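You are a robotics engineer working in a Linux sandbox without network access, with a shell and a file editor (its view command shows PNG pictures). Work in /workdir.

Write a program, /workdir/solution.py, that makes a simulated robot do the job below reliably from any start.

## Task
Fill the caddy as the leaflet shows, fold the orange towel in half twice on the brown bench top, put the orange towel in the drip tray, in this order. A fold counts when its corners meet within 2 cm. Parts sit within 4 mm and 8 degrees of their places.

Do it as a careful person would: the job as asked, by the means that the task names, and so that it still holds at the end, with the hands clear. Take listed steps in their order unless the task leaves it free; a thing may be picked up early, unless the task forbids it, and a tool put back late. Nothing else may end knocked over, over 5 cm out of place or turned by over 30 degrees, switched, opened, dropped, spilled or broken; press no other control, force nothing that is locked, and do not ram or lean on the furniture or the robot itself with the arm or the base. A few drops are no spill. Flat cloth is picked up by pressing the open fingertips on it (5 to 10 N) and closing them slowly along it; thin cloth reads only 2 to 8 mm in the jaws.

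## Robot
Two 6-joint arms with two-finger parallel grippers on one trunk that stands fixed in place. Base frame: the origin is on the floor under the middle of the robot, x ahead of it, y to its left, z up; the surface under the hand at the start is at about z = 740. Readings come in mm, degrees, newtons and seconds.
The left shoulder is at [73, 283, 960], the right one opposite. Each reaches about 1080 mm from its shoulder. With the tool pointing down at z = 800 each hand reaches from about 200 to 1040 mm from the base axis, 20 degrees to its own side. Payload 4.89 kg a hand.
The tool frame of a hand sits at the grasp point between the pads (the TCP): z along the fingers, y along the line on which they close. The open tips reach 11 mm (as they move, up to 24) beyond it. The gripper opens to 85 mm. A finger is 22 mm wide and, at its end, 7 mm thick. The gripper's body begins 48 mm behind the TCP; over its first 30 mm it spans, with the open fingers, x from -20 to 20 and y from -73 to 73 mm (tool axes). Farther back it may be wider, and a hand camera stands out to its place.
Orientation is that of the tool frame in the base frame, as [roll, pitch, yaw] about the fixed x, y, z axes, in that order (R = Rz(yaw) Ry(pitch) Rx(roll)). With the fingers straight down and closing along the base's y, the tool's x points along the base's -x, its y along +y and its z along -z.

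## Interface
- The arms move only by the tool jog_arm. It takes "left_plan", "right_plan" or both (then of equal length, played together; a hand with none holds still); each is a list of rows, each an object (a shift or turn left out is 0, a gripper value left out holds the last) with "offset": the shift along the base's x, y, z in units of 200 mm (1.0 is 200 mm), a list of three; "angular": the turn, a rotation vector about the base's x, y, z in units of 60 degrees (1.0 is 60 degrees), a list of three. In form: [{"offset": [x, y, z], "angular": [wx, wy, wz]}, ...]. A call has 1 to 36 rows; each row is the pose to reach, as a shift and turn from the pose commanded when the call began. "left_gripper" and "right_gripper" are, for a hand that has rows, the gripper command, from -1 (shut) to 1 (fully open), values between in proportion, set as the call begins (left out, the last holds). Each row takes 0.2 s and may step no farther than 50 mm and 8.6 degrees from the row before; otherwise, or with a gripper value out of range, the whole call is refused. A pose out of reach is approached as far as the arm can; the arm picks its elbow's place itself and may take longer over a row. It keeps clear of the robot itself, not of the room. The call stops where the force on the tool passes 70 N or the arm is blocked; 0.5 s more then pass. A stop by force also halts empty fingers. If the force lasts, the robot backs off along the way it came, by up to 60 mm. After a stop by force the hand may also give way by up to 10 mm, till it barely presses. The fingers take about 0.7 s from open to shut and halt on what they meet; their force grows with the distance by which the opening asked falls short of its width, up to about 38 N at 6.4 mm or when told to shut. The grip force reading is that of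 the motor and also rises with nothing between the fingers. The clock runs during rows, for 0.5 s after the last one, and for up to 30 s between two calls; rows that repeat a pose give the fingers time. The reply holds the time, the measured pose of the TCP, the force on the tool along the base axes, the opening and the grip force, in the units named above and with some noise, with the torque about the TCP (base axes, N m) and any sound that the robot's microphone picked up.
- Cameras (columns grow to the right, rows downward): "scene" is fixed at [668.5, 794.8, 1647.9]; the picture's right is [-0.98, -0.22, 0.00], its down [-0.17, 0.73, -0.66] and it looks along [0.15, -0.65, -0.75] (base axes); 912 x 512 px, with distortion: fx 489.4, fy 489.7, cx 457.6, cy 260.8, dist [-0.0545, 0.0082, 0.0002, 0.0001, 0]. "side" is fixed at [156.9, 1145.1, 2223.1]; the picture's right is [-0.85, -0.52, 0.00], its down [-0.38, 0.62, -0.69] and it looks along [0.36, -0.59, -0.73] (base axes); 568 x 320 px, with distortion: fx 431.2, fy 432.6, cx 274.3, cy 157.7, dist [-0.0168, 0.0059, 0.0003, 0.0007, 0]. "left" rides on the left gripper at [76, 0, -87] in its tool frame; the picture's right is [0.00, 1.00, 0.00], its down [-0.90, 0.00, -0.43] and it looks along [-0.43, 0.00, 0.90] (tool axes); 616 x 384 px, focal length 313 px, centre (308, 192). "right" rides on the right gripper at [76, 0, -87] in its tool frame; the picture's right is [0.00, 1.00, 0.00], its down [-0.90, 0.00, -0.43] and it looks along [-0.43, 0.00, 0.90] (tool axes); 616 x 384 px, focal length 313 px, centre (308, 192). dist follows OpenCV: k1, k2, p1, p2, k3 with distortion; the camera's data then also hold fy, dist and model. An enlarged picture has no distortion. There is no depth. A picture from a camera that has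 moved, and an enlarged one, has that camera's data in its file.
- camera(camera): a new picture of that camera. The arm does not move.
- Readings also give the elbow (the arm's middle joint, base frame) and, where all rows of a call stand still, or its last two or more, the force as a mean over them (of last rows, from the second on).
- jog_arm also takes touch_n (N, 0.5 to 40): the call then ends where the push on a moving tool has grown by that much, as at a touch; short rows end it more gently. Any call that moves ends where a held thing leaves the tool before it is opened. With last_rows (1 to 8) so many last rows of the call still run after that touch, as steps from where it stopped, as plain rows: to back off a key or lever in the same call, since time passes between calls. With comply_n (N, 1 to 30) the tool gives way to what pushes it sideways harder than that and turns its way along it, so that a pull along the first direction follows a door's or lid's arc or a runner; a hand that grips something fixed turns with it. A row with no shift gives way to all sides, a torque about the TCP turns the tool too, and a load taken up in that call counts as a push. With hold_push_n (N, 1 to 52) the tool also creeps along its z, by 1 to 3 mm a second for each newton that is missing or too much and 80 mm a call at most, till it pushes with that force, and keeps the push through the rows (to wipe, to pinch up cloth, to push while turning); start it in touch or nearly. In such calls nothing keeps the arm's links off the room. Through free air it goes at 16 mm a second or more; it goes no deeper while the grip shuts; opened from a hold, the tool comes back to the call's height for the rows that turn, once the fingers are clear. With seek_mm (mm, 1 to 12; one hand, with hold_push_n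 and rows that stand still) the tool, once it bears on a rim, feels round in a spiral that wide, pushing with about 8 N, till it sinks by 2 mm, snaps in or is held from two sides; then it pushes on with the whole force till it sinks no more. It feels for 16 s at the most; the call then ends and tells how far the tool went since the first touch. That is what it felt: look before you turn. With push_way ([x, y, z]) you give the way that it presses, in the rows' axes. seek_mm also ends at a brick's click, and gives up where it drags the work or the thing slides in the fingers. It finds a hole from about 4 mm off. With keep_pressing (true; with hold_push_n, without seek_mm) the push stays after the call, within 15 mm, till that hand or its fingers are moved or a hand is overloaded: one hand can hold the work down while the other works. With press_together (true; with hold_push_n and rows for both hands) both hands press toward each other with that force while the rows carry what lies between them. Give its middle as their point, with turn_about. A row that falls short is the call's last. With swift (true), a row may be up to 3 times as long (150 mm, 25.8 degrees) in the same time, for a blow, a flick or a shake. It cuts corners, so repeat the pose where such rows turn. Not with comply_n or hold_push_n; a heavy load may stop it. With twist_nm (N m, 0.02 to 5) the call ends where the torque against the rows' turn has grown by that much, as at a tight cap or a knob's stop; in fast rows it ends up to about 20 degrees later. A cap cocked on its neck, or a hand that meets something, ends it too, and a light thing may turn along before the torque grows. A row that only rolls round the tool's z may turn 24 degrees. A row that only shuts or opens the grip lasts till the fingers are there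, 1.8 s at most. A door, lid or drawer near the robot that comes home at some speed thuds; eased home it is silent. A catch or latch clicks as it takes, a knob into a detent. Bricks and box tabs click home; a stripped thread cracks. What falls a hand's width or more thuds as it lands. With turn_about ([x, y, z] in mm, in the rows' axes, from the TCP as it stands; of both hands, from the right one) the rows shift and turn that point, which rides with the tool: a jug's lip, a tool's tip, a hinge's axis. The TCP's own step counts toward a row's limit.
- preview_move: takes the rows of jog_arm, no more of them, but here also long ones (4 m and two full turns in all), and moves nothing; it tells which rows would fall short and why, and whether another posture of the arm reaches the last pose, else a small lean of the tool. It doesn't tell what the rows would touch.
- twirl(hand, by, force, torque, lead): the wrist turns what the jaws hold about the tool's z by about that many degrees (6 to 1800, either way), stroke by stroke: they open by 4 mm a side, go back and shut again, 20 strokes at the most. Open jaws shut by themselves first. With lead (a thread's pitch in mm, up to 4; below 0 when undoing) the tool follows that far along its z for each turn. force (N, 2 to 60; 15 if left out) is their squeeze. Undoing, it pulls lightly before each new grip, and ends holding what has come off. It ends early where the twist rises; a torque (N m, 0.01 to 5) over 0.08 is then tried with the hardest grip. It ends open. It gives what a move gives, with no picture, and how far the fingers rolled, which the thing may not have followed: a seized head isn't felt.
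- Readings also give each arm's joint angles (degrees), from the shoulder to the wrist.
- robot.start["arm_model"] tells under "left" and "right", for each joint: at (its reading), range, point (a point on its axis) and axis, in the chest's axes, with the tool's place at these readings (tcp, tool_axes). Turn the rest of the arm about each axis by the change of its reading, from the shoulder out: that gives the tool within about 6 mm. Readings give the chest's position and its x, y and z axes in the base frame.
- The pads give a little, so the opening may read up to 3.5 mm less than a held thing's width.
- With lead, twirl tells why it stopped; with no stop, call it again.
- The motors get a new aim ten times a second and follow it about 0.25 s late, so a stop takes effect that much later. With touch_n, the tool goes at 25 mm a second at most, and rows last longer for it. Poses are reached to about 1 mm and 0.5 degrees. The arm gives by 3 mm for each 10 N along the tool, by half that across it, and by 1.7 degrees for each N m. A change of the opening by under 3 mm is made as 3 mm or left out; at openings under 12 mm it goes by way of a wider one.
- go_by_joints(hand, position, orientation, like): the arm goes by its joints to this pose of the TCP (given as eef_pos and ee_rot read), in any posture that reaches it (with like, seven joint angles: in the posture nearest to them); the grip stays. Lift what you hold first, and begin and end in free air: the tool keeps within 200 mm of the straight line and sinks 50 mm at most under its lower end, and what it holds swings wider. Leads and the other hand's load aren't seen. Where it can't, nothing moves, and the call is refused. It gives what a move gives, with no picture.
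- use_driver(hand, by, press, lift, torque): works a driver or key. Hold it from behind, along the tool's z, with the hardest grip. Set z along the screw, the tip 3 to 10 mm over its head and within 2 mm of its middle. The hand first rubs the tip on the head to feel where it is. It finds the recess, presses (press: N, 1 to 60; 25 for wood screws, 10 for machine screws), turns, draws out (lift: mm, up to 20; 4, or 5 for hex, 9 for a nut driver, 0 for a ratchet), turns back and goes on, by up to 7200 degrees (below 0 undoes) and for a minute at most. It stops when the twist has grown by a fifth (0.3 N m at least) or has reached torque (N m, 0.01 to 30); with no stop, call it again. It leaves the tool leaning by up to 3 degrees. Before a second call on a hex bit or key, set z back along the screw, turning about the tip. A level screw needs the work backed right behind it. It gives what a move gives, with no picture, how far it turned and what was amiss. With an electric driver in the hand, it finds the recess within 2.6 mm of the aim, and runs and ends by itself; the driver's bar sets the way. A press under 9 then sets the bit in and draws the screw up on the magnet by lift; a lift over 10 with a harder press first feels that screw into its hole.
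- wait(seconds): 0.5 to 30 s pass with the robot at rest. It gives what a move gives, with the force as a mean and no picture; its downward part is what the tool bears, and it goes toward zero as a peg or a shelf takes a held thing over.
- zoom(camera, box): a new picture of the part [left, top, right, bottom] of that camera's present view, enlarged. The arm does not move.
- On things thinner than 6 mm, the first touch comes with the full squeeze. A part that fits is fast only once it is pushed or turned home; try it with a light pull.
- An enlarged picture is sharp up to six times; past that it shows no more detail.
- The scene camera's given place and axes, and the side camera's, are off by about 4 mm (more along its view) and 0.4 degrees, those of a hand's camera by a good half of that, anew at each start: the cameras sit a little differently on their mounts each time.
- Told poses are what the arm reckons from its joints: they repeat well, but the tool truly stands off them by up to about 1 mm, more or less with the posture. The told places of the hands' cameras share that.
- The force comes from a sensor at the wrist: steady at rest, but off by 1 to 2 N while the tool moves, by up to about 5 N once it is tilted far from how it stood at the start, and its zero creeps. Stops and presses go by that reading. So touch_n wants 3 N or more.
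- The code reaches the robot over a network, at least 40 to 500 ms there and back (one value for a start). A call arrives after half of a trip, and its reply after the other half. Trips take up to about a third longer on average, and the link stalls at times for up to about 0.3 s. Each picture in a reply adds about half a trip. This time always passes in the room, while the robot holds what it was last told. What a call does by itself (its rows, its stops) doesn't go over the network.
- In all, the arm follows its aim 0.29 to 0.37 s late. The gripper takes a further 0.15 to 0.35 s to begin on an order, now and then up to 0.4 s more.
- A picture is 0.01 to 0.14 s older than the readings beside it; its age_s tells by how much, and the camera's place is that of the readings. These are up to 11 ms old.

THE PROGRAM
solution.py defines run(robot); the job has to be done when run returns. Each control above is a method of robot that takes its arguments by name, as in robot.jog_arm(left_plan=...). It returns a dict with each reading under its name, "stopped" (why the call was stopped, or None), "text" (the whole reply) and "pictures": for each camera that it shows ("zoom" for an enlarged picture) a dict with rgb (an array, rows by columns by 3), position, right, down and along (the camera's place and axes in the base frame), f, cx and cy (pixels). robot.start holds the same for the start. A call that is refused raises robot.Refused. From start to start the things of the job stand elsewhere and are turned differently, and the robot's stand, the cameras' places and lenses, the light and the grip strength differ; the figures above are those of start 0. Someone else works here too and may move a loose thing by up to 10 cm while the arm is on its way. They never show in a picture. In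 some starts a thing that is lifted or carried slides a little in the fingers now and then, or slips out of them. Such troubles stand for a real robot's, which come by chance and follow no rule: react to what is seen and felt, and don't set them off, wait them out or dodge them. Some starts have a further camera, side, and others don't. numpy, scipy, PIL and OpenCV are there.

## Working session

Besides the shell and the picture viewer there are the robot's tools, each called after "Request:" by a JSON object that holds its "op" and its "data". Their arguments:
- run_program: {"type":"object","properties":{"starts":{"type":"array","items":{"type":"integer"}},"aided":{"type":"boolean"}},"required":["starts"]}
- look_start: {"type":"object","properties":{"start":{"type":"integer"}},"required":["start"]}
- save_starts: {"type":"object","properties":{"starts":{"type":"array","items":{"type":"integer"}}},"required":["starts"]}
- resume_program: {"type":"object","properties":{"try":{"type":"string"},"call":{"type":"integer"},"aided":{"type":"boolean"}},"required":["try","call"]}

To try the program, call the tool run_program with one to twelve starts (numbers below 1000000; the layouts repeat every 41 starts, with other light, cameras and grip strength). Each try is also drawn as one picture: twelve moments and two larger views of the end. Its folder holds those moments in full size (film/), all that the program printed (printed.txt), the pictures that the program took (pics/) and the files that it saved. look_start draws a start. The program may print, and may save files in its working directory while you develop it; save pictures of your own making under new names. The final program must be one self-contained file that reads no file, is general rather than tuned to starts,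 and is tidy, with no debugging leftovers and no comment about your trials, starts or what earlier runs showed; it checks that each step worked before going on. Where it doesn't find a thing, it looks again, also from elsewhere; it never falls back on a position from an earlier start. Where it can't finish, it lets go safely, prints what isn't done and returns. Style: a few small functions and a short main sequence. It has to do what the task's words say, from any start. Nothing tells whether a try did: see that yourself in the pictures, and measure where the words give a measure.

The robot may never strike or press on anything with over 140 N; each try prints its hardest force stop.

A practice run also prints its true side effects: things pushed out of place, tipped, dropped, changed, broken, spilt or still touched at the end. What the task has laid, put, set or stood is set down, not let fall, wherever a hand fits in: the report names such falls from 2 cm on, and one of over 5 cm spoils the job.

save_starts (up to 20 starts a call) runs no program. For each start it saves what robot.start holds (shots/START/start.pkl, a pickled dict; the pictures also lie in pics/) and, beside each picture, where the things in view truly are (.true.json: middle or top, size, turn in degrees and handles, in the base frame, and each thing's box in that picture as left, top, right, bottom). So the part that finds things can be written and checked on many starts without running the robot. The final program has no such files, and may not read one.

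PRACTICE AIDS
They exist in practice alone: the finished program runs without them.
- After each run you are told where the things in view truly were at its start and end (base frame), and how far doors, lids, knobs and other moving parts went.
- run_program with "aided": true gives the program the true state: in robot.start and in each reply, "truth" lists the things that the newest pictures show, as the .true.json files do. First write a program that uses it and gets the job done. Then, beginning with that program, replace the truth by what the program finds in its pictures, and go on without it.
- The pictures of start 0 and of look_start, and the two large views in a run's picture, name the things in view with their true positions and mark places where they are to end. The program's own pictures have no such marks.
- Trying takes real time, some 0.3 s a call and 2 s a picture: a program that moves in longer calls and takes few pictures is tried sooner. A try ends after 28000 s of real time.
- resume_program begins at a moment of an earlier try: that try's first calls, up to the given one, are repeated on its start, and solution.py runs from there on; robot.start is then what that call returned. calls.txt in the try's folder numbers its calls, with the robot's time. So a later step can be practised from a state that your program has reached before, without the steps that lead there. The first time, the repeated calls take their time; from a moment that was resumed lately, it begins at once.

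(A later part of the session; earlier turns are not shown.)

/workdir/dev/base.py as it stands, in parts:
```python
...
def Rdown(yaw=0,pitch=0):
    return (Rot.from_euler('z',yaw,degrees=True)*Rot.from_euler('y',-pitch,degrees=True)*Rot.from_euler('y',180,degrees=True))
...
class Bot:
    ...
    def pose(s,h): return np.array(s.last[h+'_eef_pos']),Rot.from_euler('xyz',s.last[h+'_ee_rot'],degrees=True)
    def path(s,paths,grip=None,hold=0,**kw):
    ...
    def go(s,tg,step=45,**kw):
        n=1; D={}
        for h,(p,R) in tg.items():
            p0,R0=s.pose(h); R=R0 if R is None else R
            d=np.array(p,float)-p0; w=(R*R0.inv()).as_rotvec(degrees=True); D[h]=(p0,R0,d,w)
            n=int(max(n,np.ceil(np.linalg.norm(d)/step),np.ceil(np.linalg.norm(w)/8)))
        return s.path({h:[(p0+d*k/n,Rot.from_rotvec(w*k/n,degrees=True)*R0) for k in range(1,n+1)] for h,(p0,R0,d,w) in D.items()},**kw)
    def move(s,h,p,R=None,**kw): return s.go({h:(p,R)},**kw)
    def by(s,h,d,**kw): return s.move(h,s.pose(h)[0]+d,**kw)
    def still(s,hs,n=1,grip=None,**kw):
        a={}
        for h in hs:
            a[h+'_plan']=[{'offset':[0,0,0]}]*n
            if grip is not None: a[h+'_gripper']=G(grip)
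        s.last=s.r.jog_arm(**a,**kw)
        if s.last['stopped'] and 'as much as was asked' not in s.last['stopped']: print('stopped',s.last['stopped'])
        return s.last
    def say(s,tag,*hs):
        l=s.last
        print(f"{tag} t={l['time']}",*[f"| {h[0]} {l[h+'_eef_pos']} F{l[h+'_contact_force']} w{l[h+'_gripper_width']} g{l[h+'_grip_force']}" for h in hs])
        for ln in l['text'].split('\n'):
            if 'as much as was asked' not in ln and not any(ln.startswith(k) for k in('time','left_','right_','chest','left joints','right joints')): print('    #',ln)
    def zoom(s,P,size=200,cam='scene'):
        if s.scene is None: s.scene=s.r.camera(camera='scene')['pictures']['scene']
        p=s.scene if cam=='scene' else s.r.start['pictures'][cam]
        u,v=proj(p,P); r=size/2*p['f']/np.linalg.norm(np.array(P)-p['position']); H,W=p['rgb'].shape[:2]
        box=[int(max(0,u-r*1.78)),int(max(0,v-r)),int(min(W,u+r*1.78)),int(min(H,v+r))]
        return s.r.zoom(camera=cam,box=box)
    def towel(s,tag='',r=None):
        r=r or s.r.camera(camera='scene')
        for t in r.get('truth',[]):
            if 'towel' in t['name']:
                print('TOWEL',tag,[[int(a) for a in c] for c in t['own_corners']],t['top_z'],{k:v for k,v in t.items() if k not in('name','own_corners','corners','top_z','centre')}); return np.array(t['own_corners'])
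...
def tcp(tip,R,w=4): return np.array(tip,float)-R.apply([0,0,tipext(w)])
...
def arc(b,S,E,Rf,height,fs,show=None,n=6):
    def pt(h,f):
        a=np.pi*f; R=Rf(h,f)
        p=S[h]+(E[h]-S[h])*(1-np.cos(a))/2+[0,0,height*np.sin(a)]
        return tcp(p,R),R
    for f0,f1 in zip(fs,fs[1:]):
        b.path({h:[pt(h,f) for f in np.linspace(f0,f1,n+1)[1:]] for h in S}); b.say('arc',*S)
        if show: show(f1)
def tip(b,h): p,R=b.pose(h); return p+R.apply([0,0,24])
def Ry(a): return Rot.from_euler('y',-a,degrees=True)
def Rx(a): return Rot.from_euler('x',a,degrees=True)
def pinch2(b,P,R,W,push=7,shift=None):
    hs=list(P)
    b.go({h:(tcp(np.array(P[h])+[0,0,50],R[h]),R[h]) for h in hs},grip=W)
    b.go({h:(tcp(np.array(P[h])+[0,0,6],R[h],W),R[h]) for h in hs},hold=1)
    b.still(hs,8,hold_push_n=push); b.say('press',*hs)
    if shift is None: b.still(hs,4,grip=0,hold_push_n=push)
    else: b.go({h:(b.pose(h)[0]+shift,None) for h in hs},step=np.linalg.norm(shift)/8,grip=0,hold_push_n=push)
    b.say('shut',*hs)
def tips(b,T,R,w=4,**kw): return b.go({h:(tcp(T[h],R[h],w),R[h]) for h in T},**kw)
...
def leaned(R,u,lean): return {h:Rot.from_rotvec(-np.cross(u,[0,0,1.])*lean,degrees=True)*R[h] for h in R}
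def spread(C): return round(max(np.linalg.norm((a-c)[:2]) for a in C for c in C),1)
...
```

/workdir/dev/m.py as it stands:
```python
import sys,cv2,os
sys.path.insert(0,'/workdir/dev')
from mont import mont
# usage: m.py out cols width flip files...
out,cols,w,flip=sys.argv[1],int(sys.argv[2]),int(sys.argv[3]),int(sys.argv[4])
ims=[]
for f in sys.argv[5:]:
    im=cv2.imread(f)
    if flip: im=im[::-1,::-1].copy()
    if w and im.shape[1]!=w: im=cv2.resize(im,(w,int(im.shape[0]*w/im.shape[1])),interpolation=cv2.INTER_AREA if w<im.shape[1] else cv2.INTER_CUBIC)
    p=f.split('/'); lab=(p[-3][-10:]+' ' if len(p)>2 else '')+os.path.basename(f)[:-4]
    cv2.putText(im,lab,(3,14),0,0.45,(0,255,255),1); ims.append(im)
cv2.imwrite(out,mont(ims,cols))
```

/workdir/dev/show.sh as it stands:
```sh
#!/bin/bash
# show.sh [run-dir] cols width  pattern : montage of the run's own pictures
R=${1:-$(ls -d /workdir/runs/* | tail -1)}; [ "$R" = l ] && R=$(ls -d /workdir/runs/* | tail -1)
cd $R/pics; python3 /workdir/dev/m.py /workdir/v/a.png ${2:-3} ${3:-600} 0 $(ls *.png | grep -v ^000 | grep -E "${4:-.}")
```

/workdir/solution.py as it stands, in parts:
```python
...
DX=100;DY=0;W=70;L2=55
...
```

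View /workdir/v/a.png

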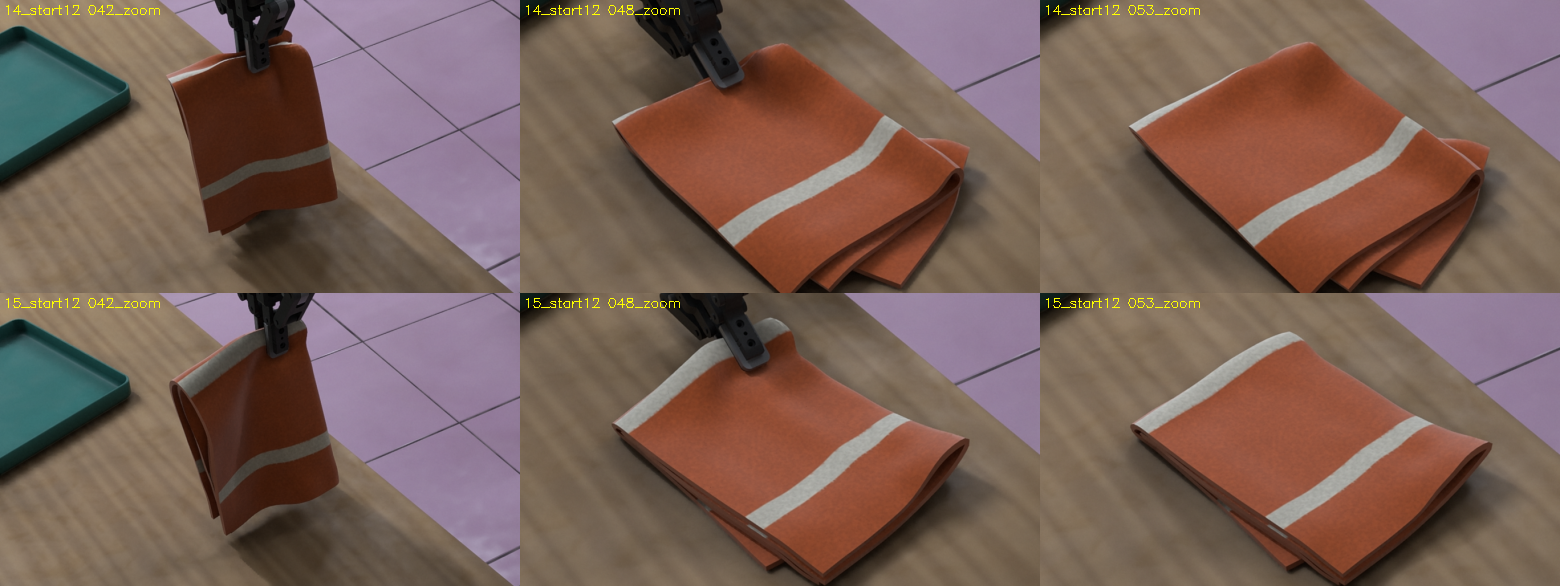

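```bash
cd /workdir; cat >> dev/base.py <<'E'
def follow(b,hs,R,u,key,show=None,zt=740,step=20):
    """key: rows of (distance along u, tip height, lean), from where the tips are"""
    S={h:tip(b,h) for h in hs}; ax=np.cross(u,[0,0,1.]); u=np.array(u,float); key=np.array(key,float)
    for k0,k1 in zip(key,key[1:]):
        n=int(max(np.ceil(np.linalg.norm((k1-k0)[:2])/step),np.ceil(abs(k1[2]-k0[2])/5)))
        def pt(h,f):
            d,z,l=k0+(k1-k0)*f
            Rr=Rot.from_rotvec(-ax*l,degrees=True)*R[h]
            p=S[h]+u*d; p[2]=zt+z
            return tcp(p,Rr),Rr
        b.path({h:[pt(h,f) for f in np.linspace(0,1,n+1)[1:]] for h in hs})
        if show: show(k1[0])
def rel(C): return np.round(C-C[0]).astype(int)[1:].tolist(),spread(C)
E
cat > dev/e2.py <<'E'
def run(robot):
    b=Bot(robot); lean=30
    C=b.towel('fold1')
    h='right'; R={h:Rdown()}; u=[0,-1,0]
    pinch2(b,{h:C.mean(0)+[-DX,DY,4]},R,W); C=b.towel('shut')
    S=tip(b,h); L=219-W/2
    tips(b,{h:S+[0,0,L+20]},R,step=20,grip=0); C=b.towel('up')
    tips(b,{h:S+[0,200,L+15]},leaned(R,u,lean),step=20,hold=3)
    follow(b,[h],R,u,[(0,L+12,30),(100,L-30,30),(200,70,40),(280,12,L2),(330,12,L2)],show=lambda f:b.towel(f))
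    b.zoom([735,-50,760],200); robot.camera(camera=h)
    b.still([h],3,grip=22)
    b.by(h,[0,-50,35],step=15)
    b.move(h,[620,-200,950],Rdown(),grip=85)
    C=b.towel('fold2',b.zoom([735,-50,760],200)); print(rel(C))
E
(cat dev/base.py; echo "DX=100;DY=0;W=70;L2=52"; cat dev/e2.py) > solution.py
```

```text
(no output)
```

Request:
{"op": "resume_program", "data": {"try": "011_start12", "call": 24, "aided": true}}

```text
start 12: the program ran to its end; ended at 67 s after 24 calls; force stops 0; side effects: none; picture: runs/016_start12/film.png
truly, at the start (base frame, mm): mains filter middle [935.0, 248.0, 767.0], turned -50.0 degrees; grease tub middle [850.0, 507.0, 759.0], turned -89.0 degrees; blanking cap middle [845.0, 281.0, 750.0], turned -83.0 degrees; door catch middle [937.0, 321.0, 754.0], turned -82.0 degrees; sealed bearing middle [843.0, 349.0, 747.0], turned -67.0 degrees; thermostat middle [1050.0, 487.0, 755.0], turned -91.0 degrees; tape reel middle [989.0, 395.0, 748.0], turned -101.0 degrees; motor brush middle [840.0, 449.0, 754.0], turned -99.0 degrees; orange towel middle [805.0, -15.0, 744.0], its own corners [[671.0, -225.0, 743.0], [944.0, -225.0, 743.0], [953.0, 192.0, 743.0], [657.0, 194.0, 744.0]], 99% lying open; brown bench top top [960.0, 0.0, 740.0], turned -90.0 degrees; drip top [898.0, -391.0, 744.0], turned -77.0 degrees; spares caddy middle [710.0, 370.0, 748.0], turned -90.0 degrees; drip tray middle [898.0, -391.0, 752.0], turned -77.0 degrees
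truly, at the end (base frame, mm): mains filter middle [935.0, 248.0, 767.0], turned -50.0 degrees; grease tub middle [850.0, 507.0, 759.0], turned -89.0 degrees; blanking cap middle [845.0, 281.0, 750.0], turned -83.0 degrees; door catch middle [937.0, 321.0, 754.0], turned -82.0 degrees; sealed bearing middle [843.0, 349.0, 747.0], turned -67.0 degrees; thermostat middle [1050.0, 487.0, 755.0], turned -91.0 degrees; tape reel middle [989.0, 395.0, 748.0], turned -101.0 degrees; motor brush middle [840.0, 449.0, 754.0], turned -99.0 degrees; orange towel middle [732.0, -69.0, 751.0], its own corners [[777.0, 45.0, 743.0], [796.0, 12.0, 743.0], [778.0, 48.0, 754.0], [777.0, 50.0, 748.0]], 27% lying open; brown bench top top [960.0, 0.0, 740.0], turned -90.0 degrees; drip top [898.0, -391.0, 744.0], turned -77.0 degrees; spares caddy middle [710.0, 370.0, 748.0], turned -90.0 degrees; drip tray middle [898.0, -391.0, 752.0], turned -77.0 degrees
TOWEL fold1 [[800, -226, 743], [805, -224, 748], [809, 193, 748], [804, 191, 743]] 757.0 {'lies_open': 0.51}
press t=42.9 | r [705.3, -15.8, 762.2] F[0.4, 0.0, 5.8] w71.2 g0.9
shut t=46.4 | r [705.6, -15.7, 771.1] F[-0.4, 1.0, 7.2] w9.9 g20.4
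TOWEL shut [[785, -205, 743], [791, -204, 748], [797, 172, 748], [792, 169, 743]] 783.0 {'lies_open': 0.45}
TOWEL up [[782, -25, 755], [792, -32, 765], [793, 0, 762], [784, -13, 755]] 978.0 {'lies_open': 0.09}
TOWEL 100.0 [[783, 162, 743], [799, 126, 743], [786, 171, 753], [785, 172, 748]] 922.0 {'lies_open': 0.14}
TOWEL 200.0 [[783, 149, 743], [800, 115, 743], [785, 157, 753], [784, 158, 747]] 836.0 {'lies_open': 0.24}
TOWEL 280.0 [[778, 97, 743], [797, 63, 743], [779, 100, 754], [779, 101, 748]] 774.0 {'lies_open': 0.26}
TOWEL 330.0 [[777, 46, 743], [796, 12, 743], [778, 48, 754], [777, 50, 748]] 774.0 {'lies_open': 0.26}
TOWEL fold2 [[777, 45, 743], [796, 12, 743], [778, 48, 754], [777, 50, 748]] 770.0 {'lies_open': 0.27}
([[19, -33, 0], [1, 3, 11], [0, 5, 5]], np.float64(42.5))
```

```bash
cd /workdir; dev/show.sh l 3 560 'zoom|right|left'
```

```text
(no output)
```

View /workdir/v/a.png

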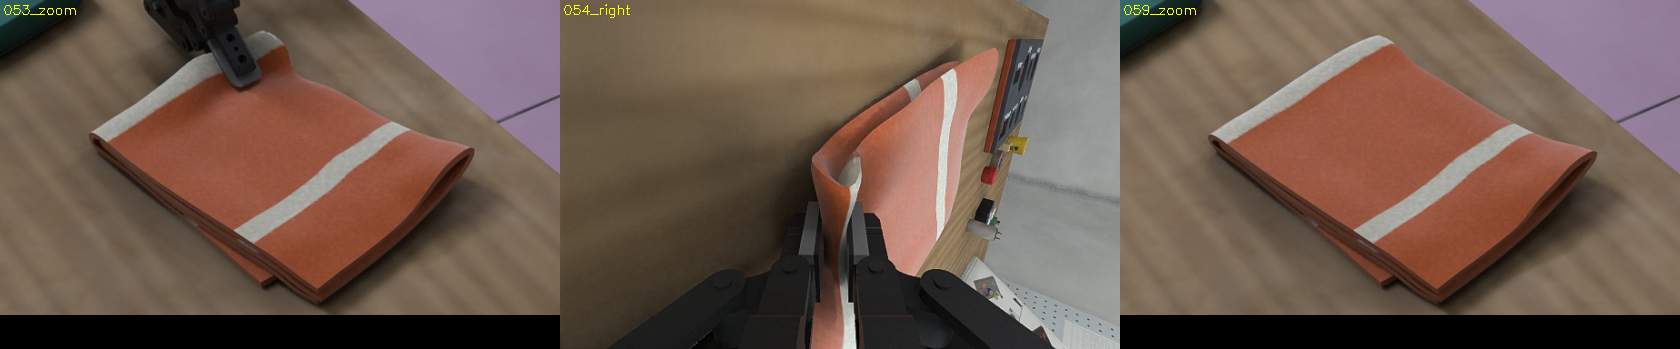

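```bash
cd /workdir; cat > dev/e3.py <<'E'
def run(robot):
    b=Bot(robot)
    C=b.towel('fold1')
    h='right'; R={h:Rdown()}; u=[0,-1,0]
    pinch2(b,{h:(C[2]+C[3])/2+[-DX,-W/2-9,2]},R,W); C=b.towel('shut',b.zoom([735,150,760],200))
    S={h:tip(b,h)}; E={h:np.array([S[h][0],C[0][1]+END,775])}
    arc(b,S,E,lambda h,f:Rx(52*f)*R[h],140,[0,.5,.8,1],lambda f:b.towel(f,b.zoom([735,-80,800],300)),n=10)
    robot.camera(camera=h)
    b.still([h],3,grip=30)
    b.by(h,[0,-60,30],step=10)
    b.move(h,[620,-200,950],Rdown(),grip=85)
    C=b.towel('fold2',b.zoom([735,-115,760],200)); print(rel(C))
E
(cat dev/base.py; echo "DX=55;W=42;END=40"; cat dev/e3.py) > solution.py
```

```text
(no output)
```

Request:
{"op": "resume_program", "data": {"try": "011_start12", "call": 24, "aided": true}}

```text
start 12: the program ran to its end; ended at 61 s after 18 calls; force stops 0; side effects: none; picture: runs/017_start12/film.png
truly, at the start (base frame, mm): mains filter middle [935.0, 248.0, 767.0], turned -50.0 degrees; grease tub middle [850.0, 507.0, 759.0], turned -89.0 degrees; blanking cap middle [845.0, 281.0, 750.0], turned -83.0 degrees; door catch middle [937.0, 321.0, 754.0], turned -82.0 degrees; sealed bearing middle [843.0, 349.0, 747.0], turned -67.0 degrees; thermostat middle [1050.0, 487.0, 755.0], turned -91.0 degrees; tape reel middle [989.0, 395.0, 748.0], turned -101.0 degrees; motor brush middle [840.0, 449.0, 754.0], turned -99.0 degrees; orange towel middle [805.0, -15.0, 744.0], its own corners [[671.0, -225.0, 743.0], [944.0, -225.0, 743.0], [953.0, 192.0, 743.0], [657.0, 194.0, 744.0]], 99% lying open; brown bench top top [960.0, 0.0, 740.0], turned -90.0 degrees; drip top [898.0, -391.0, 744.0], turned -77.0 degrees; spares caddy middle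 [710.0, 370.0, 748.0], turned -90.0 degrees; drip tray middle [898.0, -391.0, 752.0], turned -77.0 degrees
truly, at the end (base frame, mm): mains filter middle [935.0, 248.0, 767.0], turned -50.0 degrees; grease tub middle [850.0, 507.0, 759.0], turned -89.0 degrees; blanking cap middle [845.0, 281.0, 750.0], turned -83.0 degrees; door catch middle [937.0, 321.0, 754.0], turned -82.0 degrees; sealed bearing middle [843.0, 349.0, 747.0], turned -67.0 degrees; thermostat middle [1050.0, 487.0, 755.0], turned -91.0 degrees; tape reel middle [989.0, 395.0, 748.0], turned -101.0 degrees; motor brush middle [840.0, 449.0, 754.0], turned -99.0 degrees; orange towel middle [745.0, -123.0, 752.0], its own corners [[808.0, -208.0, 743.0], [813.0, -206.0, 749.0], [811.0, -244.0, 745.0], [808.0, -225.0, 755.0]], 28% lying open; brown bench top top [960.0, 0.0, 740.0], turned -90.0 degrees; drip top [898.0, -391.0, 744.0], turned -77.0 degrees; spares caddy middle [710.0, 370.0, 748.0], turned -90.0 degrees; drip tray middle [898.0, -391.0, 752.0], turned -77.0 degrees
TOWEL fold1 [[800, -226, 743], [805, -224, 748], [809, 193, 748], [804, 191, 743]] 757.0 {'lies_open': 0.51}
press t=42.3 | r [751.3, 161.8, 768.0] F[-1.3, -0.1, 7.0] w43.2 g1.3
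shut t=45.6 | r [752.0, 161.8, 770.5] F[-0.1, 0.4, 6.5] w10.9 g18.5
TOWEL shut [[807, -208, 743], [813, -206, 748], [806, 185, 749], [802, 182, 743]] 776.0 {'lies_open': 0.48}
arc t=48.8 | r [751.4, -14.1, 918.2] F[-0.7, 0.0, -0.1] w7.7 g12.1
TOWEL 0.5 [[808, -208, 743], [813, -206, 748], [806, 13, 898], [799, 20, 884]] 915.0 {'lies_open': 0.29}
arc t=51.7 | r [752.5, -152.5, 872.8] F[-0.9, -0.6, -0.4] w7.2 g12.2
TOWEL 0.8 [[808, -208, 743], [813, -206, 748], [808, -121, 860], [802, -111, 848]] 869.0 {'lies_open': 0.24}
arc t=54.6 | r [752.0, -186.8, 789.8] F[-0.5, -1.3, 0.7] w7.2 g11.4
TOWEL 1 [[808, -208, 743], [813, -206, 748], [808, -155, 782], [801, -142, 776]] 802.0 {'lies_open': 0.24}
TOWEL fold2 [[808, -208, 743], [813, -206, 749], [811, -244, 745], [808, -225, 755]] 782.0 {'lies_open': 0.28}
([[5, 2, 6], [3, -36, 2], [0, -17, 12]], np.float64(38.1))
```

```bash
cd /workdir; dev/show.sh l 3 520 'zoom|right|left'
```

```text
(no output)
```

View /workdir/v/a.png

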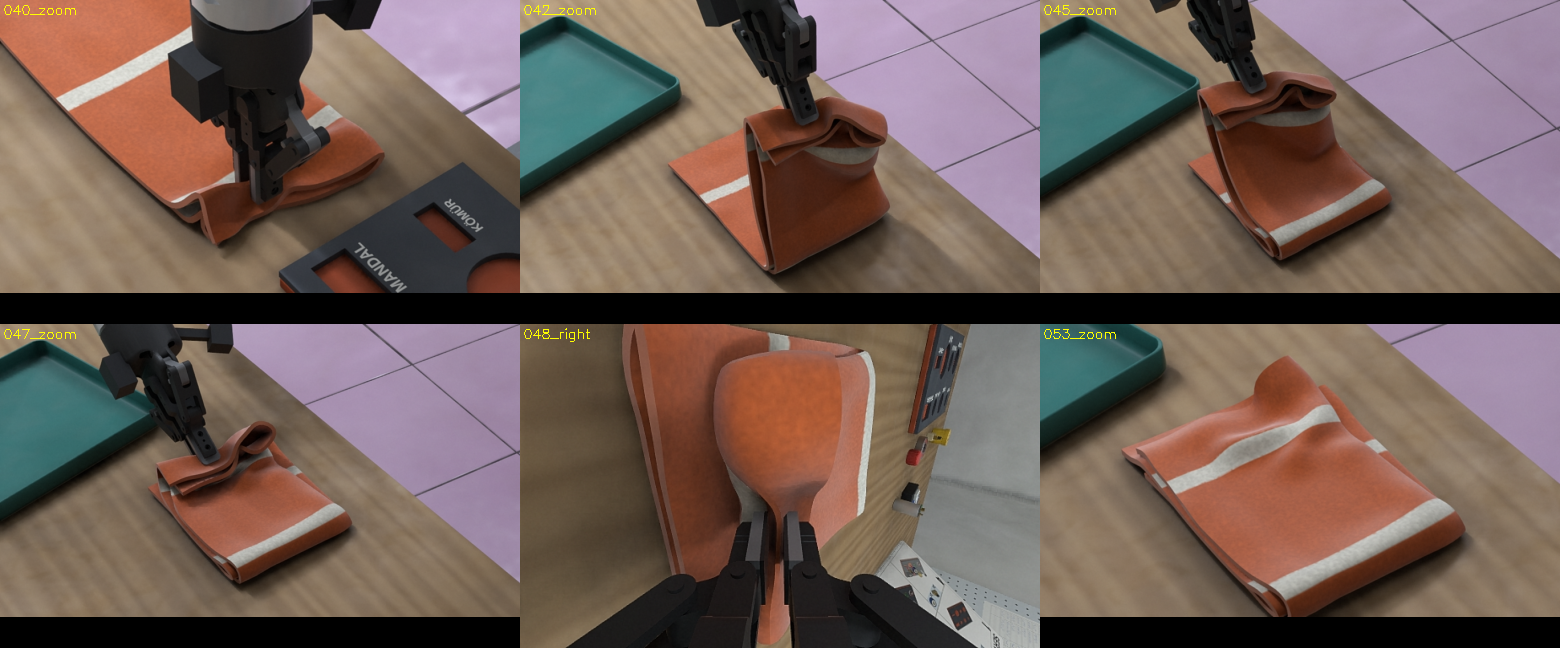

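```bash
cd /workdir; cat >> dev/base.py <<'E'
def Rz(a): return Rot.from_euler('z',a,degrees=True)
E
cat > dev/e4.py <<'E'
def fold1(b,robot):
    W=42
    C=b.towel('start')
    R={'left':Rdown(-90),'right':Rdown(90)}
    b.go({'left':([750,200,900],R['left']),'right':([750,-200,900],R['right'])},grip=10)
    P={'right':C[0]+[25,25,0],'left':C[3]+[25,-25,0]}
    tips(b,{h:P[h]+[0,0,6] for h in H},R,10,hold=1)
    b.still(H,8,hold_push_n=4)
    b.go({'left':(b.pose('left')[0]+[-15,0,0],None),'right':(b.pose('right')[0]+[-35,0,0],None)},step=5,hold_push_n=4)
    b.go({h:(b.pose(h)[0]+[0,0,50],None) for h in H})
    C=b.towel('flat')
    pinch2(b,{'right':(C[0]+C[1])/2+[0,16,0],'left':(C[2]+C[3])/2+[0,-16,0]},R,W)
    S={h:tip(b,h) for h in H}; lean=30
    tips(b,{h:S[h]+[0,0,150] for h in H},R,step=20,grip=0)
    A=Rz(7); u=A.apply([1,0,0]); mid=(S['left']+S['right'])/2; half=np.linalg.norm(S['left']-S['right'])/2
    R={h:A*R[h] for h in H}
    end=np.array([595-28+133,170,0.]); T={'left':end-u*215+[0,0,890]}; T['right']=T['left']-A.apply([0,2*half,0])
    tips(b,T,leaned(R,u,lean),step=25,hold=2)
    tips(b,{h:T[h]-[0,0,45] for h in H},leaned(R,u,lean),step=25)
    follow(b,H,R,u,[(0,105,30),(130,80,30),(215,12,35)],show=lambda f:b.towel(f))
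    b.still(H,3,grip=20)
    b.go({h:(b.pose(h)[0]+[25,0,50],None) for h in H},step=15)
    b.go({'left':([560,450,1000],Rdown()),'right':([520,0,900],Rdown(45,30))},grip=50)
    return b.towel('fold1',b.zoom([660,-15,760],330))
def fold2(b,robot,C,DY=14,lean=90,height=150,back=0):
    h='right'
    a=np.degrees(np.arctan2(C[0][0]-C[3][0],C[3][1]-C[0][1])); A=Rz(a); print('angle',a)
    R0=A*Ry(lean)*Rdown(90)
    e=(C[2]+C[3])/2; P=e+A.apply([22,-DY,0]); P[2]=745
    b.move(h,tcp(P+[-70,0,60],R0),R0,grip=45); b.say('pre',h)
    b.move(h,tcp(P+[-50,0,0],R0),R0,hold=1); robot.camera(camera=h)
    b.move(h,tcp(P,R0),R0,step=10,hold=1); b.say('in',h); robot.camera(camera=h)
    b.still([h],1,grip=0); b.say('shut',h); C=b.towel('shut')
    S={h:tip(b,h)}; E={h:(C[0]+C[1])/2+A.apply([22,DY+back,0])}; E[h][2]=765
    arc(b,S,E,lambda h,f:A*Rx(180*f)*Ry(lean)*Rdown(90),height,[0,.3,.55,.8,1],lambda f:b.towel(f,b.zoom([660,-15,800],350)),n=9)
    robot.camera(camera=h)
    b.still([h],3,grip=20)
    b.by(h,A.apply([-60,0,0]),step=10)
    C=b.towel('fold2',b.zoom([680,-115,760],200)); print(rel(C)); robot.camera(camera=h)
E
(cat dev/base.py dev/e4.py; echo "def run(robot):
    b=Bot(robot); C=fold1(b,robot); fold2(b,robot,C)") > solution.py
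```

```text
(no output)
```

Request:
{"op": "run_program", "data": {"starts": [12], "aided": true}}

```text
start 12: the program crashed; ended at 55 s after 36 calls; force stops 0; side effects: wj towel is still touched; picture: runs/018_start12/film.png
truly, at the start (base frame, mm): mains filter middle [935.0, 248.0, 767.0], turned -50.0 degrees; grease tub middle [850.0, 507.0, 759.0], turned -89.0 degrees; blanking cap middle [845.0, 281.0, 750.0], turned -83.0 degrees; door catch middle [937.0, 321.0, 754.0], turned -82.0 degrees; sealed bearing middle [843.0, 349.0, 747.0], turned -67.0 degrees; thermostat middle [1050.0, 487.0, 755.0], turned -91.0 degrees; tape reel middle [989.0, 395.0, 748.0], turned -101.0 degrees; motor brush middle [840.0, 449.0, 754.0], turned -99.0 degrees; orange towel middle [805.0, -15.0, 744.0], its own corners [[671.0, -225.0, 743.0], [944.0, -225.0, 743.0], [953.0, 192.0, 743.0], [657.0, 194.0, 744.0]], 99% lying open; brown bench top top [960.0, 0.0, 740.0], turned -90.0 degrees; drip top [898.0, -391.0, 744.0], turned -77.0 degrees; spares caddy middle [710.0, 370.0, 748.0], turned -90.0 degrees; drip tray middle [898.0, -391.0, 752.0], turned -77.0 degrees
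truly, at the end (base frame, mm): mains filter middle [935.0, 248.0, 767.0], turned -50.0 degrees; grease tub middle [850.0, 507.0, 759.0], turned -89.0 degrees; blanking cap middle [845.0, 281.0, 750.0], turned -83.0 degrees; door catch middle [937.0, 321.0, 754.0], turned -82.0 degrees; sealed bearing middle [843.0, 349.0, 747.0], turned -67.0 degrees; thermostat middle [1050.0, 487.0, 755.0], turned -91.0 degrees; tape reel middle [989.0, 395.0, 748.0], turned -101.0 degrees; motor brush middle [840.0, 449.0, 754.0], turned -99.0 degrees; orange towel middle [663.0, -122.0, 769.0], its own corners [[620.0, -244.0, 749.0], [619.0, -242.0, 743.0], [624.0, -181.0, 883.0], [619.0, -174.0, 874.0]], 26% lying open; brown bench top top [960.0, 0.0, 740.0], turned -90.0 degrees; drip top [898.0, -391.0, 744.0], turned -77.0 degrees; spares caddy middle [710.0, 370.0, 748.0], turned -90.0 degrees; drip tray middle [898.0, -391.0, 752.0], turned -77.0 degrees
es_open': 0.32}
TOWEL 215.0 [[620, -244, 749], [619, -242, 743], [573, 172, 743], [569, 168, 750]] 765.0 {'lies_open': 0.5}
TOWEL fold1 [[620, -244, 749], [619, -242, 743], [572, 172, 743], [569, 168, 750]] 766.0 {'lies_open': 0.51}
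angle 7.056542190269866
pre t=41.9 | r [500.1, 156.1, 805.1] F[2.9, -1.9, 2.4] w45.6 g0.0
in t=45.3 | r [563.9, 156.4, 743.3] F[-13.5, -0.9, -1.3] w48.3 g4.6
shut t=47.2 | r [559.8, 156.0, 741.9] F[-22.4, -3.7, -5.0] w5.6 g20.7
TOWEL shut [[620, -244, 749], [619, -242, 743], [573, 172, 741], [570, 168, 742]] 766.0 {'lies_open': 0.51}
arc t=49.9 | r [581.1, 76.3, 871.5] F[2.9, -1.9, 1.6] w4.8 g20.1
TOWEL 0.3 [[620, -244, 749], [619, -242, 743], [595, 88, 885], [591, 82, 880]] 885.0 {'lies_open': 0.43}
arc t=52.6 | r [592.4, -67.0, 903.5] F[2.7, -1.8, 1.6] w4.8 g20.8
TOWEL 0.55 [[620, -244, 749], [619, -242, 743], [607, -68, 921], [603, -68, 911]] 921.0 {'lies_open': 0.3}
arc t=55.1 | r [607.6, -169.5, 869.5] F[2.9, -1.6, 2.4] w4.8 g21.0
    # right hand out of reach, approached as far as the arm can: row 8 (row 8: joint 4 at its end (1 is at the shoulder); short by 15.0 mm and 5.0 degrees)
TOWEL 0.8 [[620, -244, 749], [619, -242, 743], [624, -181, 883], [619, -174, 874]] 883.0 {'lies_open': 0.26}
Traceback (most recent call last):
  File "solution.py", line 178, in run
    b=Bot(robot); C=fold1(b,robot); fold2(b,robot,C)
                                    ~~~~~^^^^^^^^^^^
  File "solution.py", line 172, in fold2
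    arc(b,S,E,lambda h,f:A*Rx(180*f)*Ry(lean)*Rdown(90),height,[0,.3,.55,.8,1],lambda f:b.towel(f,b.zoom([660,-15,800],350)),n=9)
    ~~~^^^^^^^^^^^^^^^^^^^^^^^^^^^^^^^^^^^^^^^^^^^^^^^^^^^^^^^^^^^^^^^^^^^^^^^^^^^^^^^^^^^^^^^^^^^^^^^^^^^^^^^^^^^^^^^^^^^^^^^^^^
  File "solution.py", line 74, in arc
    b.path({h:[pt(h,f) for f in np.linspace(f0,f1,n+1)[1:]] for h in S}); b.say('arc',*S)
    ~~~~~~^^^^^^^^^^^^^^^^^^^^^^^^^^^^^^^^^^^^^^^^^^^^^^^^^^^^^^^^^^^^^^
  File "solution.py", line 20, in path
    s.last=s.r.jog_arm(**a,**kw)
           ~~~~~~~~~~~^^^^^^^^^^
Refused: row 1 steps farther than a row can; nothing moved
```

```bash
cd /workdir; dev/show.sh l 4 460 'zoom|right|left'
```

```text
(no output)
```

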